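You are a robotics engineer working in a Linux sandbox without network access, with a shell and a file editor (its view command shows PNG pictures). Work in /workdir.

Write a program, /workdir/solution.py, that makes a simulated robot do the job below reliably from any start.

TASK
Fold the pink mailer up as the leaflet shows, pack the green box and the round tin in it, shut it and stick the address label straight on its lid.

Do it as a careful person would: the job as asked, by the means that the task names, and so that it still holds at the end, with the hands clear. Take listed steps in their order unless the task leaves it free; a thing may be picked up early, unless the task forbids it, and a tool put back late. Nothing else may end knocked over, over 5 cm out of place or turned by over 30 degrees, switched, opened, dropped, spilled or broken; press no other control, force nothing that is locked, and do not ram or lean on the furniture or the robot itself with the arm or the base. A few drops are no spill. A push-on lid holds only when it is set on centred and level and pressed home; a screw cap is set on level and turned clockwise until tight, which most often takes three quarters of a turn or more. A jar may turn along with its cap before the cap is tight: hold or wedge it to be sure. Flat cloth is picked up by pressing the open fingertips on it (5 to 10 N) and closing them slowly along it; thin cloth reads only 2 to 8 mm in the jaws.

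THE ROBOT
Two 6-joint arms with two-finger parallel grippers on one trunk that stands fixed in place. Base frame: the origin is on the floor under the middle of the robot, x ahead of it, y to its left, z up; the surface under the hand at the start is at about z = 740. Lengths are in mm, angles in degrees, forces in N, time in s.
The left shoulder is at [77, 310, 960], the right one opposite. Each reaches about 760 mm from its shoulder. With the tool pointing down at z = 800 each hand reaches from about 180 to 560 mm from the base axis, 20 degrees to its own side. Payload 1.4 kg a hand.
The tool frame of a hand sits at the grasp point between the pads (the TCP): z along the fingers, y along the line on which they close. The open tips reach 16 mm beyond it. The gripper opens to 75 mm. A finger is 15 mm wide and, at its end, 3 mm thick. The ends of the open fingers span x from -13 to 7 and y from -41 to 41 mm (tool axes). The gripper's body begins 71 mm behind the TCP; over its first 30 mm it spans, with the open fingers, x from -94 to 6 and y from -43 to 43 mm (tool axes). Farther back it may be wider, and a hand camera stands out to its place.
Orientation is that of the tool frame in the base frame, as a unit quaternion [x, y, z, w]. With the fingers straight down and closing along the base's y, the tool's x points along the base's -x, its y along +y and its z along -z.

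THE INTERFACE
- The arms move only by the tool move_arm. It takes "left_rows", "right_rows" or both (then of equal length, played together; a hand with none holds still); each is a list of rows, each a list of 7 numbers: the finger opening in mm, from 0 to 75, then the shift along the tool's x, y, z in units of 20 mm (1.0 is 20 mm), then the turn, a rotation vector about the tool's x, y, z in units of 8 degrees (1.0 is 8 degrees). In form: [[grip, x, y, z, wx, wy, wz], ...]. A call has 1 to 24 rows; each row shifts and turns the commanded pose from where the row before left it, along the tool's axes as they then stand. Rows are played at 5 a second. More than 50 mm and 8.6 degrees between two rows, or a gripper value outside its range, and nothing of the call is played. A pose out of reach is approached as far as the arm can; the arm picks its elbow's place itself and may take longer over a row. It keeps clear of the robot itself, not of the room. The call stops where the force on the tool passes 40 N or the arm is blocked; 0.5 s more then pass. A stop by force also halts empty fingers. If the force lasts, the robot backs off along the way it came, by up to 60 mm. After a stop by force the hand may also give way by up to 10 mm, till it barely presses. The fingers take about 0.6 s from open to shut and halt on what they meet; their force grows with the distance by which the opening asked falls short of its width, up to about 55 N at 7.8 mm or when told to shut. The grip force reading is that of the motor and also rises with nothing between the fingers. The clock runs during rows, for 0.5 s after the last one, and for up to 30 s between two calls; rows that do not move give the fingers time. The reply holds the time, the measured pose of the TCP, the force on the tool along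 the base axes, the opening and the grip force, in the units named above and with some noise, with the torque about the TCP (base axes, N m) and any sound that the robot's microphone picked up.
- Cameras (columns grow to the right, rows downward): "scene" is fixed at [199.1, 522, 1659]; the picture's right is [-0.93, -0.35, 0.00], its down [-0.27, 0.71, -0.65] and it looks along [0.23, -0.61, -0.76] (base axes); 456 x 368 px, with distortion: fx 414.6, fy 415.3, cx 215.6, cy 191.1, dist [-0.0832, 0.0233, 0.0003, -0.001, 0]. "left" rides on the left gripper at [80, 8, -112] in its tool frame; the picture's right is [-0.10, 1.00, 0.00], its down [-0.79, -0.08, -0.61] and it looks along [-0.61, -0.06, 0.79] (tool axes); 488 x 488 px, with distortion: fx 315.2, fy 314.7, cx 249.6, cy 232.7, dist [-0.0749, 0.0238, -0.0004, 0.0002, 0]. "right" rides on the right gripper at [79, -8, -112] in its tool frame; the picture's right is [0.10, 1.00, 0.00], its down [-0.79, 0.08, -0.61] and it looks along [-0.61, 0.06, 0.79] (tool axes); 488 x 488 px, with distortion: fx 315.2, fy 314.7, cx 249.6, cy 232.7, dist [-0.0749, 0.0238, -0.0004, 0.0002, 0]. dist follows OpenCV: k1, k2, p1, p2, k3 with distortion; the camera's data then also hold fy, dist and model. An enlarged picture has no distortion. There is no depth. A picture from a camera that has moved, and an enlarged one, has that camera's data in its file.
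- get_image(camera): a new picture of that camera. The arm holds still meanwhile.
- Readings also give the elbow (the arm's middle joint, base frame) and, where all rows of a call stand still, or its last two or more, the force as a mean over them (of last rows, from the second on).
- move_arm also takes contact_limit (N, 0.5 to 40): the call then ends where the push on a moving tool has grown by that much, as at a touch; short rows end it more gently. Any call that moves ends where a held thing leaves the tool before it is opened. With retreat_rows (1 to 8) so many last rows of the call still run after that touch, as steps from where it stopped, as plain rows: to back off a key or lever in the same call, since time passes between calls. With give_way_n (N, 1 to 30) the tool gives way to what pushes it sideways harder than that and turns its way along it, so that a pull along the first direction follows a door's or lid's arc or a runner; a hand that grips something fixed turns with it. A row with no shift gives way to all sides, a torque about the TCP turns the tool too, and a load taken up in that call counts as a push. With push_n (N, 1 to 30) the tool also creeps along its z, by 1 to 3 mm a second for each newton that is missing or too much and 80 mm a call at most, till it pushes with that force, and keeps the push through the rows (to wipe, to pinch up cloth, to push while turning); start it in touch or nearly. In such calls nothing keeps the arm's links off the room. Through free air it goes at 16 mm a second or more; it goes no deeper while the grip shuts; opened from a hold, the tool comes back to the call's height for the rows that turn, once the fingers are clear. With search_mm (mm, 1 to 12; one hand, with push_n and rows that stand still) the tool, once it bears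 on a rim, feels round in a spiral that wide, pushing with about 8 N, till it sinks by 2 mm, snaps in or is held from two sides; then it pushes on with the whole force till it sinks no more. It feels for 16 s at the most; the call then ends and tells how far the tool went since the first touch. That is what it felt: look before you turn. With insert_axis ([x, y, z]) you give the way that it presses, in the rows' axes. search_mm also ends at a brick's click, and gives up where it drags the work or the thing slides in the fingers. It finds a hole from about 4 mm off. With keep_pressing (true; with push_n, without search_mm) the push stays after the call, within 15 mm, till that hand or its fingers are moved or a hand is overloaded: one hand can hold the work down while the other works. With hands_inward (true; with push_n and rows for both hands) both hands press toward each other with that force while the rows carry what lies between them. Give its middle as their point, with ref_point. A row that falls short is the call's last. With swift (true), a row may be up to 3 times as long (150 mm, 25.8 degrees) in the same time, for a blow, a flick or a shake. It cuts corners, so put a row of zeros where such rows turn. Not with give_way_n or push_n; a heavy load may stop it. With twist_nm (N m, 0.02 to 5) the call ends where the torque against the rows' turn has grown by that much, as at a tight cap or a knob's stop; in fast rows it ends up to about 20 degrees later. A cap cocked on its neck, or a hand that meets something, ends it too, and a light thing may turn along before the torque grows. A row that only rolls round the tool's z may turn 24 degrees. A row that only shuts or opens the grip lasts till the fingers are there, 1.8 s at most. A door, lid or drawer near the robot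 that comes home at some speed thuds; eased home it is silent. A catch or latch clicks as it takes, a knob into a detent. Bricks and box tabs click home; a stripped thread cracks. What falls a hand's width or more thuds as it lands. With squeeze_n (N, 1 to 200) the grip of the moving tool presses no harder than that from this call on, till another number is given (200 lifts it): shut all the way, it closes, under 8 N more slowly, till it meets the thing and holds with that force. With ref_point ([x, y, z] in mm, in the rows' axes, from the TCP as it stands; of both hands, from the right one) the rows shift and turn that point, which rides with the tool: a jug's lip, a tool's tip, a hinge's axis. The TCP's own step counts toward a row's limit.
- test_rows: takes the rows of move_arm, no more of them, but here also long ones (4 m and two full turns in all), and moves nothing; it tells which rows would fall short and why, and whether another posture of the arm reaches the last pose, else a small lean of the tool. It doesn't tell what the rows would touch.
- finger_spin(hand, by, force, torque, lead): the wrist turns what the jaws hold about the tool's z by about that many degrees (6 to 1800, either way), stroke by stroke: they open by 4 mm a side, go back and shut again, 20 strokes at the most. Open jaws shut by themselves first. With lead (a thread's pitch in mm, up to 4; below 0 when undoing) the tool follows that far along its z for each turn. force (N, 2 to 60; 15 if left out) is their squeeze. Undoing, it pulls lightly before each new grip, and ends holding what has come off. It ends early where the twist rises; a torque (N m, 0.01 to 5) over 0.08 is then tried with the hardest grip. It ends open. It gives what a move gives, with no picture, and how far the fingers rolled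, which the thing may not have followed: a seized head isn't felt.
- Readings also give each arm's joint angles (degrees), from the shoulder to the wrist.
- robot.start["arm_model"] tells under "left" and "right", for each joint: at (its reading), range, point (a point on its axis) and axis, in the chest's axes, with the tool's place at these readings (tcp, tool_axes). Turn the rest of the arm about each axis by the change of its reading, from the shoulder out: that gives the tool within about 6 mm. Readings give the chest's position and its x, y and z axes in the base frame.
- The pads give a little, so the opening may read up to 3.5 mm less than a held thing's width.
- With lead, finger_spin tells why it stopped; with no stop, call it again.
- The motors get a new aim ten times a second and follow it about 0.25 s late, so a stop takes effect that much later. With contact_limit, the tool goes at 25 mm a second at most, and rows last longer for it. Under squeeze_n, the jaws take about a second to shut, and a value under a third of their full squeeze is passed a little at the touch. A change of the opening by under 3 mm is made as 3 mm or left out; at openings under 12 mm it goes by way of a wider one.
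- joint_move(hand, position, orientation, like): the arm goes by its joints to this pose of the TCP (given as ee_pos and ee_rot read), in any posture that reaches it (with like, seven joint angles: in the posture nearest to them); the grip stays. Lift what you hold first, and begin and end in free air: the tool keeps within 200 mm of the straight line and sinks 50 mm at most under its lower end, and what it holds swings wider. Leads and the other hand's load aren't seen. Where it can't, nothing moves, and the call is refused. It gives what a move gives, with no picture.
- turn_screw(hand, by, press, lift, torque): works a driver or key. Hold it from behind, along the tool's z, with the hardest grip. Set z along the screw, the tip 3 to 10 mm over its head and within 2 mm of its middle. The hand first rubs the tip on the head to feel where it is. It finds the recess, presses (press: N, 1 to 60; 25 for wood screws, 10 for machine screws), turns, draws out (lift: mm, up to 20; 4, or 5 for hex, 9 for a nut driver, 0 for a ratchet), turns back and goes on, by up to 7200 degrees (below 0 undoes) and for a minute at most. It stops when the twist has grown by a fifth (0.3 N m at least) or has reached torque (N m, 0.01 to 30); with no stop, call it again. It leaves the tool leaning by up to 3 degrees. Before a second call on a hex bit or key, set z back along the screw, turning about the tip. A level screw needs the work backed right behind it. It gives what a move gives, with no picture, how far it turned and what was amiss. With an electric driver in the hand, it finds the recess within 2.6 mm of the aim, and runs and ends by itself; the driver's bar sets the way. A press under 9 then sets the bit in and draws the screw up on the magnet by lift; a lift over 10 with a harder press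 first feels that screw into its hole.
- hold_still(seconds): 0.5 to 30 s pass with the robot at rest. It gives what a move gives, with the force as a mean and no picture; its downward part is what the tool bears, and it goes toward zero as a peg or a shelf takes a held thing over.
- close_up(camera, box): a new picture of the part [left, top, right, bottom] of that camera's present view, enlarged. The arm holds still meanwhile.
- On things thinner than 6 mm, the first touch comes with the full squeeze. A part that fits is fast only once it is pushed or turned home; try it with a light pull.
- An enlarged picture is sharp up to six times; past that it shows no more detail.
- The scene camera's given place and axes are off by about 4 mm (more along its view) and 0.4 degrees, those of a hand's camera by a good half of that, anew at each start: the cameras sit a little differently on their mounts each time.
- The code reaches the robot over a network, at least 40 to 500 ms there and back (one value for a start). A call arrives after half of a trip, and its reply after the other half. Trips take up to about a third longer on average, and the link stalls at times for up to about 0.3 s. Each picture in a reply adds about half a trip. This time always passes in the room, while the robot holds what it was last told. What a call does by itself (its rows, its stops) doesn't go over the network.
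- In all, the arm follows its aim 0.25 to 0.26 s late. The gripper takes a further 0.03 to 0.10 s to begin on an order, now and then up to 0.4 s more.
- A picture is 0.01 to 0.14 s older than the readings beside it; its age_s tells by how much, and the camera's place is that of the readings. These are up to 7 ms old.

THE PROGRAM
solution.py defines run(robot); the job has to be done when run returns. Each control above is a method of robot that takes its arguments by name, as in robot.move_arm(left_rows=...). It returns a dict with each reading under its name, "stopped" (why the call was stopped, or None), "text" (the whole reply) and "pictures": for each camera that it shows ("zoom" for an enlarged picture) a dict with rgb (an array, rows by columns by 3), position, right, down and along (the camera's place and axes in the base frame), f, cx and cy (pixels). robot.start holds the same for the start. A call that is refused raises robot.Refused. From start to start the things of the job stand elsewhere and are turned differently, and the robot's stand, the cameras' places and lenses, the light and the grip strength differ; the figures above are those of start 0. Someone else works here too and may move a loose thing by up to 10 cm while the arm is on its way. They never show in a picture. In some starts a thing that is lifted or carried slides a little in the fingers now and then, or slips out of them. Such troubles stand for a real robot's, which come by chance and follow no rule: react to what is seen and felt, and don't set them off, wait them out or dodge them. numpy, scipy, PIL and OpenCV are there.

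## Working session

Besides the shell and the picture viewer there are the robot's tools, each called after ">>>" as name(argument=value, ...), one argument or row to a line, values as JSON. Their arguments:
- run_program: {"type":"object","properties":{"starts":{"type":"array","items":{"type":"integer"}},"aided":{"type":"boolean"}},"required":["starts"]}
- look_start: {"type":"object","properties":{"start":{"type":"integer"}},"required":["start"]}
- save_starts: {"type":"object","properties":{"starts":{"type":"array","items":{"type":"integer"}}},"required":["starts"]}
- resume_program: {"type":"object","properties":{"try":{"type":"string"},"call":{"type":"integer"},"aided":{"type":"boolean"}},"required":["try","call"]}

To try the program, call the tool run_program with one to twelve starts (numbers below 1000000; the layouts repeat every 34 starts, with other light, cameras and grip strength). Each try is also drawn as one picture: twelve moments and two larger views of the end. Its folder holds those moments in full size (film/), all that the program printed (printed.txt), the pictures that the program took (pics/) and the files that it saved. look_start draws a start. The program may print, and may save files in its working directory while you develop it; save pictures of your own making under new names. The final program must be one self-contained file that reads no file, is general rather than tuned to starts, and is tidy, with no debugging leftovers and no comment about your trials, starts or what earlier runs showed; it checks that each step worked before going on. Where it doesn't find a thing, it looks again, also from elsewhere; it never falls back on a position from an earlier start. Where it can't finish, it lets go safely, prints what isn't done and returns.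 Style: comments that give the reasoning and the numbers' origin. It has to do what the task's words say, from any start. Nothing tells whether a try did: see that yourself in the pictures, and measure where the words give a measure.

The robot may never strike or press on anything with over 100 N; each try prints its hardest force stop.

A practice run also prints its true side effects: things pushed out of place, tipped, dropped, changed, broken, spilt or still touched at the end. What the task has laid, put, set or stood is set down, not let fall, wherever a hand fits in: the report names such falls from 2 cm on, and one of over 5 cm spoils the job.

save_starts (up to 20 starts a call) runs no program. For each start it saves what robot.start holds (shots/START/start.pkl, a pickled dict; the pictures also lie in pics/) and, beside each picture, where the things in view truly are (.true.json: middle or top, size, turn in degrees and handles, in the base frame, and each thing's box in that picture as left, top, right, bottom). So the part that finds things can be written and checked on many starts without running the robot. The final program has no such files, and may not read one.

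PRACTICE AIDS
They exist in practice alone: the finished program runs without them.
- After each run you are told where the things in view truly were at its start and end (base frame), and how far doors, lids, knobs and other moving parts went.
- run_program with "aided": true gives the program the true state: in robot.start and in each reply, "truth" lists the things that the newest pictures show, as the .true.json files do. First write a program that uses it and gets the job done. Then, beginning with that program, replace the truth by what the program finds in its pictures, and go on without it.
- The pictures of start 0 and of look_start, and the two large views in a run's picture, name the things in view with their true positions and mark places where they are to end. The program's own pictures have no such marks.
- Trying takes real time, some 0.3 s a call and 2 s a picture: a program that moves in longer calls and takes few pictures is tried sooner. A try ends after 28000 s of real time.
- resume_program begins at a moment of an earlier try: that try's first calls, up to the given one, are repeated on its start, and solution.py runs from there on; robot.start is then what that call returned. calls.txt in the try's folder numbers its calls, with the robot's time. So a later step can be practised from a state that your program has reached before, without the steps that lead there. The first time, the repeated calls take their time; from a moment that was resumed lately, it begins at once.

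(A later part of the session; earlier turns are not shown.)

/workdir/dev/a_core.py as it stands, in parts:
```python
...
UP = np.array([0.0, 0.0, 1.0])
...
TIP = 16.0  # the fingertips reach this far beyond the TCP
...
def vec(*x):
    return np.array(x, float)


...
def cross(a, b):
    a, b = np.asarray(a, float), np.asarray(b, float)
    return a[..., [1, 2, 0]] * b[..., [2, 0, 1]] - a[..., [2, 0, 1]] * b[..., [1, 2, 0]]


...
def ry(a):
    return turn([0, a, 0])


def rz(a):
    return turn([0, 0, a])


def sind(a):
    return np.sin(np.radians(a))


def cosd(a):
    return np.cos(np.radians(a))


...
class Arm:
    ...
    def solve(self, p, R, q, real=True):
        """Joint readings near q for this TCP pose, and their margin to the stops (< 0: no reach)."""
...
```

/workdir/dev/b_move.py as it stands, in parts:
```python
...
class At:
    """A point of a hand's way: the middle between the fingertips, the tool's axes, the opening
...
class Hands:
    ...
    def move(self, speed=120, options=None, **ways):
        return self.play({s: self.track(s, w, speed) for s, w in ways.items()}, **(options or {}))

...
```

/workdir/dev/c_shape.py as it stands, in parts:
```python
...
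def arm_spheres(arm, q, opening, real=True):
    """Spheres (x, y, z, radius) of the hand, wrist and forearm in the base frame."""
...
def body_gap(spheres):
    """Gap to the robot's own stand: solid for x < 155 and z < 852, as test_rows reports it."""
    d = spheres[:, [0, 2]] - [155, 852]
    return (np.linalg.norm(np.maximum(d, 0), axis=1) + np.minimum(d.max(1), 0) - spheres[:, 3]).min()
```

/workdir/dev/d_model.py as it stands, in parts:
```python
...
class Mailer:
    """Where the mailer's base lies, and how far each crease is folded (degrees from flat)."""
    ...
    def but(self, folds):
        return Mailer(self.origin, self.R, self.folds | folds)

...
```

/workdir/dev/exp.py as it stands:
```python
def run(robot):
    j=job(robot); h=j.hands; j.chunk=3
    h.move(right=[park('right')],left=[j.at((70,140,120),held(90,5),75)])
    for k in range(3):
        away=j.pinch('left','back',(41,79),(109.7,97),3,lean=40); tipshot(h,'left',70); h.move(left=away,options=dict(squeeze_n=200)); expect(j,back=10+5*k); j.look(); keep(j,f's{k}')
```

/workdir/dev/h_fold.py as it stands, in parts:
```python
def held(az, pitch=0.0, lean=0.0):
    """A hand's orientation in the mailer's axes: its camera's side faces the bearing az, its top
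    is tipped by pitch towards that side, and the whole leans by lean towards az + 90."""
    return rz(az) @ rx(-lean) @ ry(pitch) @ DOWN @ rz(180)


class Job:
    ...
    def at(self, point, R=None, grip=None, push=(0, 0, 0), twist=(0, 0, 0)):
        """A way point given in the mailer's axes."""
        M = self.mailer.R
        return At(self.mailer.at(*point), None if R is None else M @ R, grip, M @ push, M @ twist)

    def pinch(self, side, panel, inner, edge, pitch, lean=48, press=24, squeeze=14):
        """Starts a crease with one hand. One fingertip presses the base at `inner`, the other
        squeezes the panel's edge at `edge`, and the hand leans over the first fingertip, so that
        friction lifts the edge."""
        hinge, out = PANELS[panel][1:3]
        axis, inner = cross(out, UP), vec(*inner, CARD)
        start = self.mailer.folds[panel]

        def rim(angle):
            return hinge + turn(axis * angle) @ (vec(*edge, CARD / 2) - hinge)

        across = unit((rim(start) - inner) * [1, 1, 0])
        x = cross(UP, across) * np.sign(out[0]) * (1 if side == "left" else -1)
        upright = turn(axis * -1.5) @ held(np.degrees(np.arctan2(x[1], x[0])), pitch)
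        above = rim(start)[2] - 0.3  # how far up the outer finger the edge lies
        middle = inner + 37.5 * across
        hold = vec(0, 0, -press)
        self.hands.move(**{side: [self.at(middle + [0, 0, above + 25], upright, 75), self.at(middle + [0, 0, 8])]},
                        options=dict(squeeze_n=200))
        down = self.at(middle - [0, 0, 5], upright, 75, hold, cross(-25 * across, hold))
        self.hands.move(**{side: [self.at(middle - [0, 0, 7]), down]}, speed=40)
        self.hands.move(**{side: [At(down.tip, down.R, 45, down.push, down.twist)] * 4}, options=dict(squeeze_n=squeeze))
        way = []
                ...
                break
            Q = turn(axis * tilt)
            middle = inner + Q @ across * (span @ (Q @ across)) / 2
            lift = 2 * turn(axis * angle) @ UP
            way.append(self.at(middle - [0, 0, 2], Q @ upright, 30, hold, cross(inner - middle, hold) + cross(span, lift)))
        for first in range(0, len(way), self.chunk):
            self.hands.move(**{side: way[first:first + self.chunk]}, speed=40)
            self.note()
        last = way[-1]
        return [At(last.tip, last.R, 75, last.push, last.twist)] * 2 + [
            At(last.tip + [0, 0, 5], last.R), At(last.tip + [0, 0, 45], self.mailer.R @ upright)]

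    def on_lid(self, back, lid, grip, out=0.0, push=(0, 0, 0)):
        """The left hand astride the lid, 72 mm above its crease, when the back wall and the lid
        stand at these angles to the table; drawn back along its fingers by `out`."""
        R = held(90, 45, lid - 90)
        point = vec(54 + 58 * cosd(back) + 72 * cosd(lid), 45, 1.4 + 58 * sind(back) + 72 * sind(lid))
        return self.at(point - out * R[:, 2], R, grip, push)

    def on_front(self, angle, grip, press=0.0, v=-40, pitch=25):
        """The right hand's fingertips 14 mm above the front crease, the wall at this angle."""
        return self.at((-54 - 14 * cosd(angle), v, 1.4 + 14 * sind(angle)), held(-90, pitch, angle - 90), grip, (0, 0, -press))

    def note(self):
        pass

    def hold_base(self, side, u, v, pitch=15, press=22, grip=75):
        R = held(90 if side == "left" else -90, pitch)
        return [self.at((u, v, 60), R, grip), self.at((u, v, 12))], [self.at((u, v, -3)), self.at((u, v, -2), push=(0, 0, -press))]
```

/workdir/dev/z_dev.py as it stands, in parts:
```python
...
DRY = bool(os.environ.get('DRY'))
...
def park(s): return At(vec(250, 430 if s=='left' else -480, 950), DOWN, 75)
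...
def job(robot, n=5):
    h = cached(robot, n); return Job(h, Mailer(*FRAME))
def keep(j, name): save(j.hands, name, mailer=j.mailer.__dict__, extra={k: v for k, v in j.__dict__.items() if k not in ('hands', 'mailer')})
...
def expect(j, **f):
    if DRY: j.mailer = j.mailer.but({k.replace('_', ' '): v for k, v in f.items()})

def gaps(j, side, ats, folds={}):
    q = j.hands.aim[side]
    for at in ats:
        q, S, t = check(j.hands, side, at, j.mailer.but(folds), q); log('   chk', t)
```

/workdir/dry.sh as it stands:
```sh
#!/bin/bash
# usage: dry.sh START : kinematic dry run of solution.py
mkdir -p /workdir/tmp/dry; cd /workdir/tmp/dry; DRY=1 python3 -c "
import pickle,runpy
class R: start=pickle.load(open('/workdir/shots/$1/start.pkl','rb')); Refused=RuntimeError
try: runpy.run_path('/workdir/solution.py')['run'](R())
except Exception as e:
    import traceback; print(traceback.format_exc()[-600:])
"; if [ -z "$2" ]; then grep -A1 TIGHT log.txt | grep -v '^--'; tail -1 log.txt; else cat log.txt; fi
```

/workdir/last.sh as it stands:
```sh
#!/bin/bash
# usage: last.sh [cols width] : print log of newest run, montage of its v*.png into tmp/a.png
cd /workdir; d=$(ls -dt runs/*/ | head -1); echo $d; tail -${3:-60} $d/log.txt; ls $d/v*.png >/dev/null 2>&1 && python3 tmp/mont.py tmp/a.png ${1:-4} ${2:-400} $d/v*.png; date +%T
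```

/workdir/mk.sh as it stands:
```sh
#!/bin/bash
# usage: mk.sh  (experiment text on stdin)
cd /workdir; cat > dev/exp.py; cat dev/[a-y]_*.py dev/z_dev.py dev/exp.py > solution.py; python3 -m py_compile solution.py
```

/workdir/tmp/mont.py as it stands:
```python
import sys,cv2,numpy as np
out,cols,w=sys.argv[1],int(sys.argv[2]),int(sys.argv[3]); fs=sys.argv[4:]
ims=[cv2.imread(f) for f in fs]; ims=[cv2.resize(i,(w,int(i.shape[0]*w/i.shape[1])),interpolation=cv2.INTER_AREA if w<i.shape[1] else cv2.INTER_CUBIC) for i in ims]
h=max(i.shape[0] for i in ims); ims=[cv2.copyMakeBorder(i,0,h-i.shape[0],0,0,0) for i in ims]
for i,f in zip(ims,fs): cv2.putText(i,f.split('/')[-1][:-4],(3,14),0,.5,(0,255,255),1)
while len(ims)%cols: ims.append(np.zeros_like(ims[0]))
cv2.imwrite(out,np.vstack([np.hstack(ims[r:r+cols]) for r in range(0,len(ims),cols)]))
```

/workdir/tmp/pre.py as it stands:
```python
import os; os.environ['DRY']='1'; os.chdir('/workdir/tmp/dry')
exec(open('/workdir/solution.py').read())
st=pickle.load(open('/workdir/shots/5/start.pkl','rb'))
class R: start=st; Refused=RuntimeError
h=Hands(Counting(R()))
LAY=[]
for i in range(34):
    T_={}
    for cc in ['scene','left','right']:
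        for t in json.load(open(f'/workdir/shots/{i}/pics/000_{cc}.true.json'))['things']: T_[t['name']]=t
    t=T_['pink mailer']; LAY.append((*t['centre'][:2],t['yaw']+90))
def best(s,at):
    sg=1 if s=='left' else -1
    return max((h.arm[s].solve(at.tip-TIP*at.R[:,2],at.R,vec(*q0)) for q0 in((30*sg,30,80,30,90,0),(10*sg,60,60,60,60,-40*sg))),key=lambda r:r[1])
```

```bash
cd /workdir && cat dev/vis0.py; cat tmp/cal.py | head -120
```

```text
from scipy.optimize import least_squares
from scipy.ndimage import map_coordinates
def arc(cu,cv,r,a0,a1,n): return [(cu+r*np.cos(a),cv+r*np.sin(a)) for a in np.radians(np.linspace(a0,a1,n))]
HALF=arc(-111.5,0,10,0,90,5)+[(-111.5,85.5),(-110.3,85.5),(-108.5,110.3),(-94.5,135),(-61,135),(-57,131),(-57,88),(-55.5,92),(-55.5,147),(-51.2,147),(-48.4,209.4),(-38,209.4),(-36,212.5),(-20,212.5),(-18,209.4),(18,209.4),(20,212.5),(36,212.5),(38,209.4),(48.4,209.4),(51.2,147),(55.5,147),(55.5,92),(57,88),(57,131),(61,135),(94.5,135),(108.5,110.3),(110.3,85.5),(111.8,85.5),(111.8,77.5),(114,77.5),(115.5,84),(119,92),(126,102),(136,110.5),(147,118.5),(159,126),(193,126),(209,77.5),(216,77.5),(216,72.5)]+arc(250,54,18.5,90,0,7)+[(268.5,0)]
OUT=np.array(HALF+[(u,-v) for u,v in HALF[-2:0:-1]])
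SLOTS=[np.array([(a*17,b*79.6),(a*40,b*79.6),(a*40,b*84.4),(a*17,b*84.4)]) for a in(1,-1) for b in(1,-1)]
def samples(poly,step,hole=False,trim=2):
    P=[];N=[];I=[]
    ar=np.sum(poly[:,0]*np.roll(poly[:,1],-1)-poly[:,1]*np.roll(poly[:,0],-1)); sg=np.sign(ar)*(-1 if hole else 1)
    for i,(a,b) in enumerate(zip(poly,np.roll(poly,-1,0))):
        L=np.linalg.norm(b-a)
        if L<4.5: continue
        d=(b-a)/L; n=max(1,int(L/step))
        for t in trim+(np.arange(n)+.5)/n*(L-2*trim): P.append(a+d*t);N.append(sg*np.array([d[1],-d[0]]));I.append(i)
    return np.array(P),np.array(N),np.array(I)
def proj(p,C,c,X):
    d=(X-c)@C; z=np.maximum(d[...,2],1e-3); x=d[...,0]/z; y=d[...,1]/z
    if 'dist' in p:
        k=p['dist']; r2=np.minimum(x*x+y*y,2); f=1+k[0]*r2+k[1]*r2*r2
        x,y=x*f+2*k[2]*x*y+k[3]*(r2+2*x*x), y*f+k[2]*(r2+2*y*y)+2*k[3]*x*y
    return np.stack([p['f']*x+p['cx'],p.get('fy',p['f'])*y+p['cy']],-1)
def cam(p): return Rot.from_matrix(np.array([p['right'],p['down'],p['along']]).T).as_matrix(),np.array(p['position'],float)
def pinkness(rgb):
    f=rgb.astype('f4'); return f[...,0]-f[...,1]
import sys
for f in('base0','kin0','vis0'): exec(open(f'dev/{f}.py').read())
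run,sn,o,yaw=sys.argv[1],sys.argv[2],np.array(eval(sys.argv[3])),float(sys.argv[4])
st=pickle.load(open(f'shots/{sn}/start.pkl','rb')); L=pickle.load(open(f'runs/{run}/log.pkl','rb'))
P,N,I=samples(OUT,5); keep=~((np.abs(np.abs(P[:,0])-56)<2)&(np.abs(P[:,1])<137))&~(np.abs(P[:,1])>211); P,N,I=P[keep],N[keep],I[keep]
nout=len(P)
for s in SLOTS:
    p,n,i=samples(s,5,True); P=np.vstack([P,p]);N=np.vstack([N,n]);I=np.r_[I,i+200]
M=rz(yaw); X=np.c_[P,0*P[:,0]]@M.T+o; NX=np.c_[N,0*P[:,0]]@M.T
res=[]; segs={}
for j,l in enumerate(L):
    p=l['pic']; C0,c0=cam(p); pk=pinkness(p['rgb']); H,W=pk.shape
    lvl=np.percentile(pk[pk>25],60); mask=(pk>lvl*.45)
    dark=cv2.erode((p['rgb'].max(2)<90).astype('u1'),np.ones((7,7),'u1')); dark=cv2.dilate(dark,np.ones((13,13),'u1'))
    def pose(x): return Rot.from_rotvec(x[:3],degrees=True).as_matrix()@C0,c0+x[3:]
    sm=cv2.GaussianBlur(mask.astype('f4'),(0,0),2)
    def score(x):
        C,c=pose(x); a=proj(p,C,c,X[:nout:2]-4*NX[:nout:2]); b=proj(p,C,c,X[:nout:2]+4*NX[:nout:2])
        return (map_coordinates(sm,a.T[::-1],order=0)-map_coordinates(sm,b.T[::-1],order=0,cval=1)).clip(0).sum()
    g=np.arange(-7,7.1,1.4); cand=[np.r_[C0@[a,b,c],0,0,0] for a in g for b in g for c in(-4,0,4)]
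    x=max(cand,key=score)
    for rng in(14,10,6,4,2.5,2):
        C,c=pose(x); a=proj(p,C,c,X); t=proj(p,C,c,X+np.cross([0,0,1],NX))-a; n=np.c_[t[:,1],-t[:,0]]; n/=np.linalg.norm(n,axis=1)[:,None]
        n*=np.sign(((proj(p,C,c,X+NX)-a)*n).sum(1))[:,None]
        ts=np.arange(-rng-1,rng+1.01,.25); pts=a[:,None]+ts[None,:,None]*n[:,None]
        v=map_coordinates(p['rgb'][...,0].astype('f4')*.5+pk,pts.reshape(-1,2).T[::-1],order=1).reshape(len(a),-1)
        gr=v[:,:-8]-v[:,8:]; k=gr.argmax(1); gm=gr.max(1)
        w=np.clip(gr-.6*gm[:,None],0,None)*(np.abs(np.arange(gr.shape[1])[None]-k[:,None])<8); d=(w*ts[4:-4]).sum(1)/(w.sum(1)+1e-6)
        ok=(gm>25)&(a.min(1)>3)&(a[:,0]<W-4)&(a[:,1]<H-4)&(map_coordinates(dark,a.T[::-1],order=0)==0)&(map_coordinates(sm,(a-3*n).T[::-1],order=1)>.4)
        tgt=a+d[:,None]*n
        def r(x):
            C,c=pose(x); return np.r_[((proj(p,C,c,X[ok])-tgt[ok])*n[ok]).sum(1),x[:3]/20,x[3:]/60]
        s=least_squares(r,x,loss='cauchy',f_scale=rng/5); x=s.x
    e=r(x)[:-6]; cov=np.linalg.inv(s.jac.T@s.jac)*.1
    for i,ee,sc in zip(I[ok],e,np.linalg.norm(proj(p,C,c,X+NX)-a,axis=1)[ok]):
        if abs(ee)<2.5: segs.setdefault(i,[]).append(-ee/sc)
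    C,c=pose(x); h=l['cam']
    if h!='scene':
        tp=np.array(l['read'][h+'_ee_pos']); dp=c+C@C0.T@(tp-c0)-tp
        res.append(dict(h=h,x=x,C=C,c=c,C0=C0,c0=c0,read=l['read'],cov=cov,n=ok.sum(),e=np.median(abs(e)),X=X[ok],tgt=tgt[ok],nn=n[ok],pic={k:v for k,v in p.items() if k!='rgb'}))
    else: dp=0
    if j%3==0: print(h,ok.sum(),'%.2f'%np.median(abs(e)),x[:3],'cam',x[3:],'tcp',dp,'sd',np.sqrt(np.diag(cov))[3:])
n=len(HALF)
print([(int(i),tuple(OUT[i].round(1).tolist()),round(float(np.median(segs[i]+segs.get(len(OUT)-1-i,[]))),2)) for i in sorted(segs) if i<n-1], [(int(i),round(float(np.median(segs[i])),2)) for i in sorted(segs) if i>=200])
pickle.dump(res,open(f'tmp/res{sn}.pkl','wb'))
```

```bash
cd /workdir && python3 - <<'E'
s=open('dev/h_fold.py').read()
s=s.replace("def pinch(self, side, panel, inner, edge, pitch, lean=48, press=24, squeeze=14):","def pinch(self, side, panel, inner, edge, az, pitch, lean=48, press=26, squeeze=11):")
s=s.replace("""        start = self.mailer.folds[panel]
""","""        start = self.mailer.folds[panel]
        if "top" in panel:
            start += self.mailer.folds[panel.replace("top", "inner")]
            hinge = hinge + 3.4 * out
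""")
s=s.replace("""        x = cross(UP, across) * np.sign(out[0]) * (1 if side == "left" else -1)
""","""        x = cross(UP, across)
        x *= np.sign(x @ [cosd(az), sind(az), 0])
""")
open('dev/h_fold.py','w').write(s)
E
./mk.sh <<'E'
def run(robot):
    j=job(robot); h=j.hands; j.chunk=6
    h.move(right=[j.at((0,-200,120),held(180,10),75)],left=[park('left')])
    for k in range(2):
        away=j.pinch('right','right top',(-3,-139.5),(-3,-209.4),180,8,lean=50); h.move(right=away,options=dict(squeeze_n=200)); expect(j,right_inner=15+10*k); j.look(); keep(j,f's{k}')
E
./dry.sh 5
```

```text
SAVED s1 call 15
```

>>> run_program(
  starts=[5],
  aided=true,
)

```text
start 5: the program ran to its end; ended at 49 s after 25 calls; force stops 0; side effects: none; picture: runs/031_start5/film.png
truly, at the start (base frame, mm): pink mailer middle [338.0, -79.0, 741.0], turned -88.0 degrees; green box middle [502.0, 187.0, 749.0], turned -137.0 degrees; pink mailer inside top [342.0, -79.0, 743.0], turned -88.0 degrees; round tin middle [325.0, 218.0, 748.0], turned -100.0 degrees; address label middle [443.0, -295.0, 815.0], turned -103.0 degrees; pink mailer left front ear middle [252.0, 26.0, 741.0], turned to -0.0 degrees (shut 90.0, open 0.0); pink mailer left wall top middle [332.0, 70.0, 741.0], turned to 0.0 degrees (shut 90.0, open 0.0); pink mailer left inner wall middle [331.0, 102.0, 741.0], turned to 0.0 degrees (shut 90.0, open 0.0); pink mailer left outer wall middle [333.0, 38.0, 741.0], turned to -0.0 degrees (shut 90.0, open 0.0); pink mailer right front ear middle [260.0, -191.0, 741.0], turned to -0.0 degrees (shut 90.0, open 0.0); pink mailer right outer wall middle [342.0, -197.0, 741.0], turned to -0.0 degrees (shut 90.0, open 0.0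); pink mailer front wall middle [255.0, -82.0, 741.0], turned to 0.0 degrees (shut 90.0, open 0.0); pink mailer right wall top middle [343.0, -229.0, 741.0], turned to 0.0 degrees (shut 90.0, open 0.0); pink mailer left back ear middle [415.0, 32.0, 741.0], turned to 0.0 degrees (shut 90.0, open 0.0); pink mailer right inner wall middle [344.0, -261.0, 741.0], turned to 0.0 degrees (shut 90.0, open 0.0); pink mailer right back ear middle [423.0, -185.0, 741.0], turned to 0.0 degrees (shut 90.0, open 0.0)
truly, at the end (base frame, mm): pink mailer middle [337.0, -63.0, 742.0], turned -89.0 degrees; green box middle [502.0, 187.0, 749.0], turned -137.0 degrees; pink mailer inside top [341.0, -63.0, 743.0], turned -89.0 degrees; round tin middle [325.0, 218.0, 748.0], turned -100.0 degrees; address label middle [443.0, -295.0, 815.0], turned -103.0 degrees; pink mailer right inner wall middle [339.0, -237.0, 762.0], turned to 42.9 degrees (shut 90.0, open 0.0); pink mailer right wall top middle [339.0, -213.0, 742.0], turned to 1.3 degrees (shut 90.0, open 0.0); pink mailer right outer wall middle [338.0, -181.0, 742.0], turned to 0.5 degrees (shut 90.0, open 0.0); pink mailer right front ear middle [257.0, -173.0, 742.0], turned to 0.0 degrees (shut 90.0, open 0.0); pink mailer right back ear middle [420.0, -171.0, 742.0], turned to 0.0 degrees (shut 90.0, open 0.0); label feeder middle [485.0, -305.0, 777.0], turned -103.0 degrees; pink mailer right lid wing middle [503.0, -159.0, 742.0], turned to 0.1 degrees (shut 90.0, open 0.0); pink mailer front wall middle [254.0, -64.0, 742.0], turned to 0.0 degrees (shut 90.0, open 0.0); pink mailer back wall middle [420.0, -62.0, 742.0], turned to 0.1 degrees (shut 90.0, open 0.0); green lead middle [235.0, 428.0, 743.0]; blue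 lead middle [315.0, 428.0, 743.0]
truly, parts that move: pink mailer left front ear turns from 90 (shut) to 0 (open) degrees: -0 at the start, -0 to -0 on the way, -0 at the end; pink mailer left wall top turns from 90 (shut) to 0 (open) degrees: 0 at the start, 0 to 0 on the way, 0 at the end; pink mailer left inner wall turns from 90 (shut) to 0 (open) degrees: 0 at the start, 0 to 0 on the way, 0 at the end; pink mailer left outer wall turns from 90 (shut) to 0 (open) degrees: -0 at the start, -0 to -0 on the way, -0 at the end; pink mailer right front ear turns from 90 (shut) to 0 (open) degrees: -0 at the start, -0 to -0 on the way, 0 at the end; pink mailer right outer wall turns from 90 (shut) to 0 (open) degrees: -0 at the start, -0.2 to 0.5 on the way, 0.5 at the end; pink mailer front wall turns from 90 (shut) to 0 (open) degrees: 0 at the start, 0 to 0 on the way, 0 at the end; pink mailer right wall top turns from 90 (shut) to 0 (open) degrees: 0 at the start, -0.4 to 11.2 on the way, 1.3 at the end
```

```bash
cd /workdir && ./last.sh 6 300 70
```

```text
runs/031_start5/
#3 5.3 R at [   0.1 -196.9  122.1] d [0.1 3.1 2.1] r [ 0.1 -0.2  0.3] F [ 0.9 -0.3 -0.2] w 75.0 g 0.1 
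#3 5.3 L at [-70.1 511.6 209.7] d [-1.7 -0.7 -0.3] r [0.1 0.2 0. ] F [-3.5 -2.1 -1.5] w 75.0 g 0.0 
#4 7.0 R at [  -1.2 -177.2   12.6] d [ 1.8 -0.2  1.8] r [-0.5 -0.7  0.2] F [-2.6 -2.   2.5] w 75.0 g 0.0 
#5 10.2 R at [  -1.8 -177.3   -1.7] d [ 1.2 -0.3  0.5] r [-0.4 -0.1  0.2] F [-0.1 -0.9 25.4] w 74.9 g 0.0 
#6 16.4 R at [  -2.1 -174.7   -2.1] d [0.9 2.3 0.1] r [ 0.3 -0.   0.1] F [-0.4 -0.6 25.4] w 68.6 g 12.4 
#7 18.2 R at [  -1.  -171.     9.5] d [ 2.   1.3 -1.9] r [ 0.2 -0.4  0.3] F [-0.  -1.  22.9] w 67.5 g 6.8 
#8   >> M[338.0, -80.0, 741.0] 2.0 tilt 0 Ri=12 Rt=11
#9 20.3 R at [   0.8 -164.9   18.2] d [ 3.8  0.4 -3.4] r [ 0.1 -1.   0.6] F [-0.8 -3.3 24.7] w 60.1 g 6.5 
#10   >> M[338.0, -79.0, 742.0] 2.0 tilt 0 Ri=40 Rt=8
#11 21.8 R at [   1.5 -163.1   20.6] d [ 4.5 -2.8 -4.8] r [-0.4 -1.1  0.4] F [-2.1 -5.1 22.7] w 55.2 g 11.1 
#12   >> M[338.0, -79.0, 742.0] 2.0 tilt 0 Ri=56 Rt=1
#13 27.0 R at [  -0.9 -158.1   69.4] d [ 2.1  2.3 -1.1] r [-0.2 -0.3  0.3] F [-2.4  0.7 -1.5] w 75.0 g 0.0 
#14   >> M[338.0, -74.0, 742.0] 1.0 tilt 0 Ri=24 Rt=1
SAVED s0 call 14
#15 28.4 R at [   0.5 -174.8   13.4] d [3.5 2.2 2.6] r [ 0.  -0.9  0.3] F [0.2 0.7 2. ] w 75.0 g 0.2 
#16 31.6 R at [  -1.7 -174.7   -1.6] d [1.3 2.3 0.6] r [ 0.1 -0.2  0.3] F [-0.2 -1.2 25.1] w 75.0 g 0.1 
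#17 37.9 R at [  -2.6 -174.    -1.8] d [0.4 3.  0.4] r [ 0.3 -0.1  0.2] F [-0.5 -1.1 25.1] w 64.1 g 10.5 
#18 39.7 R at [  -1.5 -168.8    8.8] d [ 1.5 -0.1 -1.2] r [-0.7 -0.6  0.2] F [ 1.   0.3 23.3] w 60.1 g 7.1 
#19   >> M[337.0, -78.0, 741.0] 2.0 tilt 0 Ri=47 Rt=3
#20 41.9 R at [   1.1 -160.1   16.1] d [ 4.1  2.  -2.3] r [ 0.3 -1.6  0.1] F [-2.3 -2.5 24.4] w 51.6 g 6.6 
#21   >> M[337.0, -78.0, 741.0] 2.0 tilt 0 Ri=77
#22 43.4 R at [   1.2 -159.2   17.5] d [ 4.2 -1.6 -3.9] r [-0.6 -1.7  0.3] F [-3.2 -5.5 24.2] w 46.7 g 7.3 
#23   >> M[337.0, -78.0, 742.0] 2.0 tilt 0 Ri=88
#24 48.5 R at [  -1.5 -155.5   65.5] d [ 1.5  2.2 -0.9] r [-0.3 -0.3  0.3] F [ 1.3  1.8 -0.1] w 74.8 g 0.0 
#25   >> M[337.0, -63.0, 742.0] 1.0 tilt 0 Ri=43 Rt=1
SAVED s1 call 25
13:20:53
```

View /workdir/tmp/a.png

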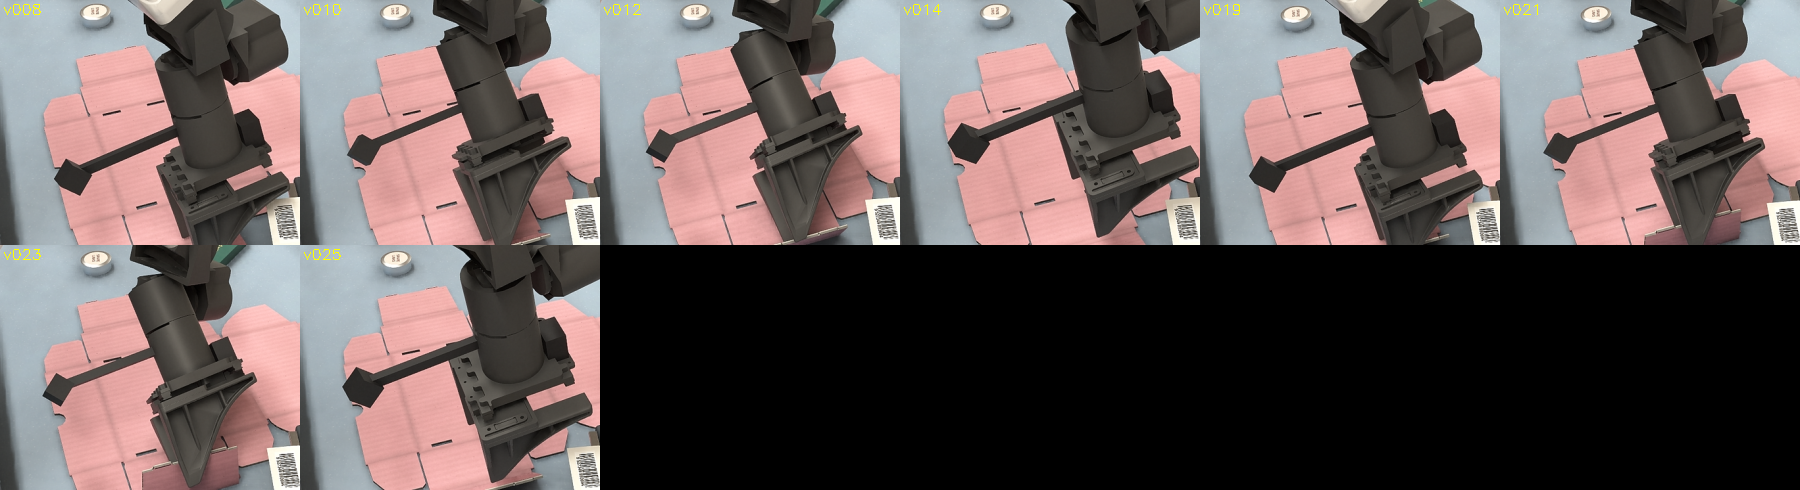

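```bash
cd /workdir && python3 - <<'E'
s=open('dev/h_fold.py').read()
a=s.index("        last = way[-1]"); b=s.index("    def on_lid")
s=s[:a]+'''        # The jaws open only a little, and the hand follows, so the pressing finger drags nothing.
        last, width = way[-1], self.hands.width(side)
        sideways = self.mailer.R @ Q @ across
        tip = self.mailer.at(*inner) + sideways * (width + 10) / 2
        self.hands.goal[side].grip = width + 10
        self.hands.move(**{side: [At(tip, last.R, width + 10, last.push, last.twist)] * 2
                           + [At(tip + [0, 0, 3], last.R), At(tip + [0, 0, 12] - 15 * last.R[:, 2]),
                              self.at((*middle[:2], 70), upright, 75)]}, options=dict(squeeze_n=200))

    def raise_front(self, v=-30):
        hands = self.hands
        for _ in range(2):
            edge = -54 - 57.5 * cosd(self.mailer.folds["front"])
            self.pinch("right", "front", (edge + 70, v), (-111.5, v), -90, 8)
            expect(self, front=20 + 15 * _)
            self.look()
        hold = (0, 0, -12)
        hands.move(right=[self.at((-76, v, 50), held(-90, 20), 75), self.at((-76, v, 3)), self.at((-76, v, 3), push=hold)], speed=80)
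        hands.move(right=[self.at((-66, v, 3), grip=35, push=hold), self.at((-56, v, 3), grip=20, push=hold),
                          self.on_front(90, 20, 0, v, 20)] + [self.on_front(90, 0, 0, v, 20)] * 3, speed=50)
        self.note()
        hands.move(right=[self.on_front(138, 0, 8, v, 20)], speed=50)
        self.note()

'''+s[b:]
open('dev/h_fold.py','w').write(s)
E
./mk.sh <<'E'
def run(robot):
    j=job(robot); h=j.hands
    h.move(right=[j.at((-70,-60,120),held(-90,10),75)],left=[park('left')])
    j.raise_front(); keep(j,'s0')
    def rel():
        h.move(right=[j.on_front(85,0,3,-30,20)],speed=50)
        h.move(right=[j.on_front(85,40,0,-30,20)]*3); j.note()
        if not DRY: h.robot.hold_still(seconds=5)
        j.note()
    def again(a,n,t):
        h.move(right=[j.on_front(85,0,0,-30,20)]*5)
        h.move(right=[j.on_front(a,0,n,-30,20)],speed=50); j.note()
        if not DRY: h.robot.hold_still(seconds=t)
    rel(); again(138,8,30); rel(); again(150,8,1); rel(); again(150,12,30); rel()
    keep(j,'s1')
E
./dry.sh 5
```

```text
^^^^
  File "/workdir/solution.py", line 647, in again
    h.move(right=[j.on_front(a,0,n,-30,20)],speed=50); j.note()
    ~~~~~~^^^^^^^^^^^^^^^^^^^^^^^^^^^^^^^^^^^^^^^^^^^
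  File "/workdir/solution.py", line 237, in move
    return self.play({s: self.track(s, w, speed) for s, w in ways.items()}, **(options or {}))
                         ~~~~~~~~~~^^^^^^^^^^^^^
  File "/workdir/solution.py", line 204, in track
    raise Failed(f"the {side} arm cannot reach {np.round(at.tip)} ({np.round(q)})")
<run_path>.Failed: the right arm cannot reach [ 297. -111.  748.] ([ 26.  76.  59.  96.  55. -78.])

    TIGHT body 3 arms 99
#3 r [-79.  -30.   -2.2] q [ 50.  28. 137.  16.  85. -44.]
    TIGHT body 6 arms 99
#8 r [-75.5 -30.   -2.2] q [ 50.  29. 136.  17.  85. -44.]
#21 r [-55.2 -30.   15.3] q [ 43.  16. 140.   5.  82. -52.]
```

>>> run_program(
  starts=[5],
  aided=true,
)

```text
start 5: the program crashed; ended at 116 s after 40 calls; force stops 0; side effects: mo mailer front is still touched; picture: runs/032_start5/film.png
truly, at the start (base frame, mm): pink mailer middle [338.0, -79.0, 741.0], turned -88.0 degrees; green box middle [502.0, 187.0, 749.0], turned -137.0 degrees; pink mailer inside top [342.0, -79.0, 743.0], turned -88.0 degrees; round tin middle [325.0, 218.0, 748.0], turned -100.0 degrees; address label middle [443.0, -295.0, 815.0], turned -103.0 degrees; pink mailer left front ear middle [252.0, 26.0, 741.0], turned to -0.0 degrees (shut 90.0, open 0.0); pink mailer left wall top middle [332.0, 70.0, 741.0], turned to 0.0 degrees (shut 90.0, open 0.0); pink mailer left inner wall middle [331.0, 102.0, 741.0], turned to 0.0 degrees (shut 90.0, open 0.0); pink mailer left outer wall middle [333.0, 38.0, 741.0], turned to -0.0 degrees (shut 90.0, open 0.0); pink mailer right front ear middle [260.0, -191.0, 741.0], turned to -0.0 degrees (shut 90.0, open 0.0); pink mailer right outer wall middle [342.0, -197.0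, 741.0], turned to -0.0 degrees (shut 90.0, open 0.0); pink mailer front wall middle [255.0, -82.0, 741.0], turned to 0.0 degrees (shut 90.0, open 0.0); pink mailer right wall top middle [343.0, -229.0, 741.0], turned to 0.0 degrees (shut 90.0, open 0.0); pink mailer left back ear middle [415.0, 32.0, 741.0], turned to 0.0 degrees (shut 90.0, open 0.0); pink mailer right inner wall middle [344.0, -261.0, 741.0], turned to 0.0 degrees (shut 90.0, open 0.0); pink mailer right back ear middle [423.0, -185.0, 741.0], turned to 0.0 degrees (shut 90.0, open 0.0)
truly, at the end (base frame, mm): pink mailer middle [367.0, -72.0, 742.0], turned -88.0 degrees; green box middle [502.0, 187.0, 749.0], turned -137.0 degrees; pink mailer inside top [371.0, -72.0, 743.0], turned -88.0 degrees; round tin middle [325.0, 218.0, 748.0], turned -100.0 degrees; address label middle [443.0, -295.0, 815.0], turned -103.0 degrees; pink mailer front wall middle [309.0, -74.0, 770.0], turned to 82.9 degrees (shut 90.0, open 0.0); pink mailer right front ear middle [313.0, -183.0, 769.0], turned to -0.2 degrees (shut 90.0, open 0.0); pink mailer right outer wall middle [371.0, -189.0, 742.0], turned to 0.2 degrees (shut 90.0, open 0.0); pink mailer right wall top middle [372.0, -222.0, 742.0], turned to 0.3 degrees (shut 90.0, open 0.0); pink mailer left front ear middle [305.0, 34.0, 769.0], turned to -0.2 degrees (shut 90.0, open 0.0); pink mailer back wall middle [450.0, -69.0, 742.0], turned to -0.1 degrees (shut 90.0, open 0.0); pink mailer right inner wall middle [374.0, -253.0, 742.0], turned to 0.1 degrees (shut 90.0, open 0.0); pink mailer right back ear middle [452.0, -177.0, 742.0], turned to 0.8 degrees (shut 90.0, open 0.0); pink mailer left outer wall middle [362.0, 46.0, 742.0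], turned to 0.0 degrees (shut 90.0, open 0.0); pink mailer left wall top middle [361.0, 78.0, 742.0], turned to 0.4 degrees (shut 90.0, open 0.0); pink mailer left back ear middle [444.0, 40.0, 742.0], turned to 1.0 degrees (shut 90.0, open 0.0)
truly, parts that move: pink mailer left front ear turns from 90 (shut) to 0 (open) degrees: -0 at the start, -0.2 to -0 on the way, -0.2 at the end; pink mailer left wall top turns from 90 (shut) to 0 (open) degrees: 0 at the start, 0 to 0.6 on the way, 0.4 at the end; pink mailer left inner wall turns from 90 (shut) to 0 (open) degrees: 0 at the start, 0 to 0 on the way, 0 at the end; pink mailer left outer wall turns from 90 (shut) to 0 (open) degrees: -0 at the start, -0 to 0.9 on the way, 0 at the end; pink mailer right front ear turns from 90 (shut) to 0 (open) degrees: -0 at the start, -0.2 to -0 on the way, -0.2 at the end; pink mailer right outer wall turns from 90 (shut) to 0 (open) degrees: -0 at the start, -0 to 0.9 on the way, 0.2 at the end; pink mailer front wall turns from 90 (shut) to 0 (open) degrees: 0 at the start, 0 to 134.4 on the way, 82.9 at the end; pink mailer right wall top turns from 90 (shut) to 0 (open) degrees: 0 at the start, -0.2 to 0.5 on the way, 0.3 at the end
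Traceback (most recent call last):
  File "solution.py", line 649, in run
    rel(); again(138,8,30); rel(); again(150,8,1); rel(); again(150,12,30); rel()
                                   ~~~~~^^^^^^^^^
  File "solution.py", line 647, in again
    h.move(right=[j.on_front(a,0,n,-30,20)],speed=50); j.note()
    ~~~~~~^^^^^^^^^^^^^^^^^^^^^^^^^^^^^^^^^^^^^^^^^^^
  File "solution.py", line 237, in move
    return self.play({s: self.track(s, w, speed) for s, w in ways.items()}, **(options or {}))
                         ~~~~~~~~~~^^^^^^^^^^^^^
  File "solution.py", line 204, in track
    raise Failed(f"the {side} arm cannot reach {np.round(at.tip)} ({np.round(q)})")
<run_path>.Failed: the right arm cannot reach [ 320. -107.  749.] ([ 26.  74.  58.  92.  57. -75.])
```

```bash
cd /workdir && ./last.sh 6 300 70
```

```text
runs/032_start5/
#3 5.3 R at [-68.7 -60.9 118.8] d [ 1.3 -0.9 -1.2] r [-0.6 -0.3 -0.1] F [ 0.8 -1.1 -0.9] w 75.0 g 0.1 
#3 5.3 L at [-69.4 512.3 209.8] d [-1.1  0.  -0.2] r [0.2 0.3 0. ] F [-5.2 -3.2 -2.7] w 75.0 g 0.0 
#4 7.1 R at [-78.1 -29.5  11.4] d [0.9 0.5 0.6] r [ 0.4 -0.2  0.2] F [-0.  -1.   2.1] w 75.0 g 0.0 
    TIGHT body 3 arms 99
    ! right hand out of reach, approached as far as the arm can: row 11 (row 11: the arm would meet the robot's body; short by 6.0 mm and 1.0 degrees)
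#5 10.0 R at [-80.2 -28.5  -0.5] d [-1.2  1.5  1.7] r [0.3 0.5 0.1] F [ 0.2  1.2 21.5] w 74.9 g 0.1 
    ! right hand out of reach, approached as far as the arm can: row 10 (row 10: the arm would meet the robot's body; short by 5.0 mm and 1.0 degrees)
#7 13.5 R at [-81.4 -29.   -1. ] d [-2.4  1.   1.2] r [0.2 0.6 0.1] F [ 0.4  1.3 21.2] w 68.6 g 6.4 
#9 20.8 R at [-68.2 -30.3  18. ] d [-3.6 -0.3 -5.4] r [-0.5 -0.1  0.9] F [-2.9  0.1 22.5] w 52.5 g 10.5 
#10 21.6 R at [-66.4 -30.3  19.3] d [-3.4 -0.3 -5.2] r [-0.4  0.   0.9] F [ 0.8  2.8 21.3] w 52.5 g 10.5 
#11   >> M[341.0, -79.0, 741.0] 2.0 tilt 0 F=49
#12 26.7 R at [-61.7 -29.5  69.7] d [ 1.2  0.5 -0.3] r [0.2 0.1 0.2] F [3.5 2.7 0. ] w 73.5 g 0.2 
#13   >> M[342.0, -79.0, 742.0] 2.0 tilt 0 F=21
#14 28.0 R at [-73.8 -27.5  13.9] d [1.5 2.5 3.1] r [ 0.5 -0.1  0.4] F [ 0.5 -0.5  2.2] w 73.5 g 0.1 
    TIGHT body 9 arms 99
#15 31.2 R at [-78.2 -28.1  -1.4] d [-2.9  1.9  0.8] r [0.4 1.  0.1] F [-0.1  1.  23.6] w 73.5 g 0.1 
#16 37.5 R at [-78.8 -28.5  -1.9] d [-3.5  1.5  0.3] r [0.4 0.9 0.2] F [ 0.7  0.9 23.3] w 69.0 g 11.4 
#17 41.4 R at [-63.8 -30.1  17.4] d [-6.8 -0.1 -4.4] r [-0.7  0.7  1. ] F [-7.3 -2.8 23.1] w 50.4 g 4.0 
#18   >> M[343.0, -79.0, 741.0] 2.0 tilt 0 F=73 Ro=1
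#19 46.4 R at [-53.4 -27.1  72.1] d [3.7 2.9 2.1] r [ 0.2 -1.5  0.1] F [ 3.9  1.9 -0.9] w 74.8 g 0.0 
#20   >> M[362.0, -75.0, 742.0] 2.0 tilt 0 F=36
#21 49.2 R at [-75.7 -31.2   1.8] d [ 0.3 -1.2 -1.2] r [-0.8 -1.   0.4] F [ 0.2 -0.8  8.4] w 74.6 g 0.1 
#22 57.0 R at [-47.1 -27.4  17.5] d [6.9 2.6 2.1] r [ 0.  -2.3  0.3] F [ 1.3  0.  -0.5] w 2.9 g 11.8 
#23   >> M[368.0, -72.0, 749.0] 2.0 tilt 6 F=79 B=5 Lbe=1
#24 59.8 R at [-28.9 -26.2  18.1] d [14.7  3.8  7.3] r [ 0.1 -4.9  1.4] F [-9.3 -2.5 12.5] w 2.6 g 51.5 
#25   >> M[382.0, -69.0, 750.0] 3.0 tilt 9 F=122 B=9 Lo=1 Lbe=1
SAVED s0 call 25
#26 62.2 R at [-57.7 -32.9  12.1] d [-2.5 -2.9 -3.2] r [-0.8 -0.   0.1] F [3.1 0.1 0.4] w 2.1 g 51.7 
#27 63.6 R at [-53.4 -30.1  15.4] d [ 1.8 -0.1  0.1] r [-0.4 -1.   0. ] F [-0.1 -0.6 -1.5] w 39.6 g 0.1 
#28   >> M[363.0, -77.0, 742.0] 2.0 tilt 0 F=65 Rbe=1 Lbe=1
#30   >> M[363.0, -76.0, 742.0] 2.0 tilt 0 F=65 Rbe=1 Lbe=1
#31 71.3 R at [-49.  -27.6  18.2] d [6.2 2.4 2.8] r [ 0.1 -2.1  0.1] F [ 0.1 -0.9  0.2] w 2.1 g 51.4 
#32 73.6 R at [-32.8 -26.2  11.1] d [10.8  3.8  0.3] r [ 0.5 -3.8  0.4] F [-5.3 -4.   9.7] w 2.1 g 50.5 
#33   >> M[368.0, -72.0, 741.0] 3.0 tilt 0 F=134 Rbe=1 Lbe=1
#35 106.6 R at [-49.5 -25.5  18.4] d [5.7 4.5 3. ] r [ 0.3 -2.2  0.4] F [4.5 2.3 0.7] w 2.1 g 51.0 
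#36 108.0 R at [-51.9 -27.5  17.8] d [3.3 2.5 2.4] r [ 0.1 -1.6  0.1] F [ 0.4  0.1 -0.9] w 40.0 g 0.1 
#37   >> M[368.0, -72.0, 742.0] 3.0 tilt 0 F=80 Rbe=1 Lbe=1
#39   >> M[368.0, -72.0, 742.0] 3.0 tilt 0 F=80 Rbe=1 Lbe=1
#40 116.0 R at [-50.8 -26.7  18. ] d [4.4 3.3 2.7] r [ 0.3 -1.9  0.1] F [ 0.1 -0.3 -0.1] w 2.1 g 50.7 
13:29:29
```

```bash
cd /workdir && cat > tmp/t.py <<'E'
exec(open('/workdir/tmp/pre.py').read())
for x,y,a in ((355,0,0),(355,0,15),(355,0,-15),(355,-60,0),(375,0,0)):
  j=Job(h,Mailer((x,y,740),rz(a))); print(x,y,a)
  for v,pitch in ((-30,8),(-70,8),(-70,20),(-75,30),(-75,38)):
    out=[]
    q=None
    for lean in (0,20,30,40,48):
        Q=ry(lean); at=j.at(vec(-42,v,2.8)+Q@[-35,0,0],Q@held(-90,pitch),70)
        q,m=best('right',at) if q is None else h.arm['right'].solve(at.tip-TIP*at.R[:,2],at.R,q)
        S=arm_spheres(h.arm['right'],q,70)
        for b in range(100,0,-3):
            g=j.mailer.but({'back':b}).gaps(S)
            if min(g[k] for k in ('lid','tuck','right wing','left wing','back'))>3 and min(j.mailer.but({'back':b-6}).gaps(S)[k] for k in ('lid','tuck','right wing','left wing','back'))>3 : 
                if all(min(j.mailer.but({'back':c}).gaps(S)[k] for k in ('lid','tuck','right wing','left wing','back'))>3 for c in range(10,b,10)): break
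        out.append(f'{lean}: lid<{b} m{m:.0f} b{body_gap(S):.0f}')
    print('  ',v,pitch,' | '.join(out))
E
python3 tmp/t.py
```

```text
355 0 0
   -30 8 0: lid<100 m62 b65 | 20: lid<82 m38 b89 | 30: lid<70 m24 b95 | 40: lid<55 m8 b103 | 48: lid<43 m-7 b110
   -70 8 0: lid<100 m54 b65 | 20: lid<82 m40 b89 | 30: lid<67 m26 b95 | 40: lid<55 m11 b103 | 48: lid<40 m-2 b110
   -70 20 0: lid<100 m44 b65 | 20: lid<79 m51 b89 | 30: lid<67 m37 b95 | 40: lid<52 m21 b102 | 48: lid<40 m8 b110
   -75 30 0: lid<100 m36 b65 | 20: lid<82 m52 b89 | 30: lid<67 m45 b94 | 40: lid<52 m29 b102 | 48: lid<40 m16 b109
   -75 38 0: lid<100 m30 b65 | 20: lid<88 m45 b89 | 30: lid<67 m41 b94 | 40: lid<52 m36 b101 | 48: lid<40 m23 b108
355 0 15
   -30 8 0: lid<100 m60 b59 | 20: lid<79 m31 b92 | 30: lid<67 m16 b106 | 40: lid<52 m-2 b114 | 48: lid<40 m-22 b121
   -70 8 0: lid<97 m54 b70 | 20: lid<76 m33 b102 | 30: lid<64 m17 b116 | 40: lid<52 m0 b124 | 48: lid<40 m-15 b131
   -70 20 0: lid<97 m48 b75 | 20: lid<76 m38 b111 | 30: lid<64 m22 b117 | 40: lid<52 m6 b125 | 48: lid<37 m-9 b132
   -75 30 0: lid<100 m44 b80 | 20: lid<79 m42 b113 | 30: lid<64 m26 b119 | 40: lid<49 m9 b126 | 48: lid<37 m-4 b133
   -75 38 0: lid<100 m42 b84 | 20: lid<79 m40 b113 | 30: lid<67 m28 b118 | 40: lid<52 m12 b125 | 48: lid<40 m-1 b132
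355 0 -15
   -30 8 0: lid<100 m61 b60 | 20: lid<85 m45 b84 | 30: lid<73 m34 b90 | 40: lid<61 m22 b97 | 48: lid<46 m10 b104
   -70 8 0: lid<100 m56 b50 | 20: lid<85 m48 b74 | 30: lid<73 m38 b80 | 40: lid<58 m25 b87 | 48: lid<46 m14 b94
   -70 20 0: lid<100 m43 b46 | 20: lid<85 m56 b74 | 30: lid<73 m52 b79 | 40: lid<58 m40 b86 | 48: lid<46 m29 b93
   -75 30 0: lid<100 m32 b42 | 20: lid<85 m45 b68 | 30: lid<73 m46 b77 | 40: lid<58 m39 b84 | 48: lid<46 m34 b91
   -75 38 0: lid<100 m24 b39 | 20: lid<91 m37 b64 | 30: lid<79 m42 b77 | 40: lid<61 m35 b84 | 48: lid<49 m30 b91
355 -60 0
   -30 8 0: lid<100 m50 b65 | 20: lid<79 m41 b89 | 30: lid<67 m27 b95 | 40: lid<52 m13 b103 | 48: lid<40 m0 b110
   -70 8 0: lid<100 m43 b65 | 20: lid<79 m42 b89 | 30: lid<67 m29 b95 | 40: lid<52 m14 b103 | 48: lid<40 m3 b110
   -70 20 0: lid<100 m35 b65 | 20: lid<79 m50 b89 | 30: lid<67 m35 b95 | 40: lid<52 m21 b102 | 48: lid<40 m9 b110
   -75 30 0: lid<100 m29 b65 | 20: lid<79 m51 b89 | 30: lid<64 m40 b94 | 40: lid<52 m25 b102 | 48: lid<40 m13 b109
   -75 38 0: lid<100 m26 b65 | 20: lid<82 m46 b89 | 30: lid<67 m43 b94 | 40: lid<52 m29 b101 | 48: lid<40 m17 b108
375 0 0
   -30 8 0: lid<100 m60 b85 | 20: lid<82 m34 b109 | 30: lid<70 m20 b115 | 40: lid<55 m3 b123 | 48: lid<40 m-16 b130
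   -70 8 0: lid<100 m58 b85 | 20: lid<79 m37 b109 | 30: lid<67 m23 b115 | 40: lid<52 m7 b123 | 48: lid<40 m-8 b130
   -70 20 0: lid<100 m48 b85 | 20: lid<79 m48 b109 | 30: lid<67 m33 b115 | 40: lid<52 m17 b122 | 48: lid<40 m3 b130
   -75 30 0: lid<100 m40 b85 | 20: lid<79 m52 b109 | 30: lid<67 m41 b114 | 40: lid<52 m25 b122 | 48: lid<40 m11 b129
   -75 38 0: lid<100 m35 b85 | 20: lid<85 m45 b109 | 30: lid<67 m41 b114 | 40: lid<52 m31 b121 | 48: lid<40 m18 b128
```

```bash
cd /workdir && python3 - <<'E'
s=open('dev/h_fold.py').read()
a=s.index("        # The jaws open only a little"); b=s.index("    def raise_front")
s=s[:a]+'''        # Lean back the same way and let the card spring back between the fingers.
        width = self.hands.width(side)
        back = [At(w.tip, w.R, width + (75 - width) * f, w.push, w.twist) for w, f in zip(way[::-2], np.linspace(0, 1, len(way[::-2])))]
        self.hands.goal[side].grip = width
        self.hands.move(**{side: back + [down, self.at(middle + [0, 0, 2]), self.at((*middle[:2], 60))]}, options=dict(squeeze_n=200))

'''+s[b:]
open('dev/h_fold.py','w').write(s)
E
./mk.sh <<'E'
def w_(a): return vec(cosd(a),0,sind(a))
def rear(j,B,L,s,plane,g,v,p,f=0,gap=0,d=86):
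    R=held(90,p,plane-90); up=w_(plane); n=vec(sind(plane),0,-cosd(plane))
    e=vec(54,v,1.4)+58*w_(B)+d*w_(L)
    return j.at(e+n*(gap-g/2)-up*s,R,g,(-f,0,0))
def run(robot):
    j=job(robot); h=j.hands
    a,b=j.hold_base('right',-20,-40,pitch=25)
    h.move(right=a[:1],left=[j.at((70,140,120),held(90,5),75)])
    h.move(right=a[1:]); h.move(right=b,speed=40)
    j.pinch('left','back',(41,79),(109.7,97),90,3,lean=44); expect(j,back=10); j.look(); keep(j,'s0')
    B0=j.mailer.folds['back']; s0=144*sind(B0)
    w=rear(j,B0,B0,s0,88,75,121,32,gap=7)
    h.move(left=[At(w.tip+[0,0,60],w.R,75),At(w.tip+[0,0,12])]); h.move(left=[At(w.tip-[0,0,3]),At(w.tip-[0,0,1])],speed=40); j.note()
    h.move(left=[rear(j,B0,B0,s0-2,88,75,121,32,f=1.5)],speed=40); j.note(); keep(j,'s1')
    def P_(B):
        fl=22*min(B-B0,33)/33+0.16*max(B-B0-33,0)
        return rear(j,B,B+fl,np.interp(B,[B0,B0+5,30,55],[s0-2,s0+3,s0+5,32]),88,np.interp(B,[35,65],[75,45]),np.interp(B,[20,50],[121,100]),np.interp(B,[20,50],[32,45]),f=1.5)
    for lo,hi in ((B0+2,26),(28,47),(50,71)):
        h.move(left=[P_(B) for B in np.arange(lo,hi,4.)],speed=60); j.note()
    keep(j,'s2')
E
./dry.sh 5
```

```text
    TIGHT body 53 arms -8
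#7 l [64.  87.3 22.8] q [ 59.  46. 118.   4. 113. -18.]
    TIGHT body 53 arms -10
#8 l [64.  87.3 60. ] q [ 44.  49.  71.  54.  87. -26.]
    TIGHT body 99 arms 12
#9 l [164.5 121.   14.5] q [ 25.  51.  81.  29.  61. -56.]
SAVED s2 call 14
```

```bash
cd /workdir && sed "s/j.hold_base('right',-20,-40,pitch=25)/j.hold_base('right',-20,-65,pitch=30)/" dev/exp.py > tmp/e.py && ./mk.sh < tmp/e.py && ./dry.sh 5
```

```text
SAVED s2 call 14
```

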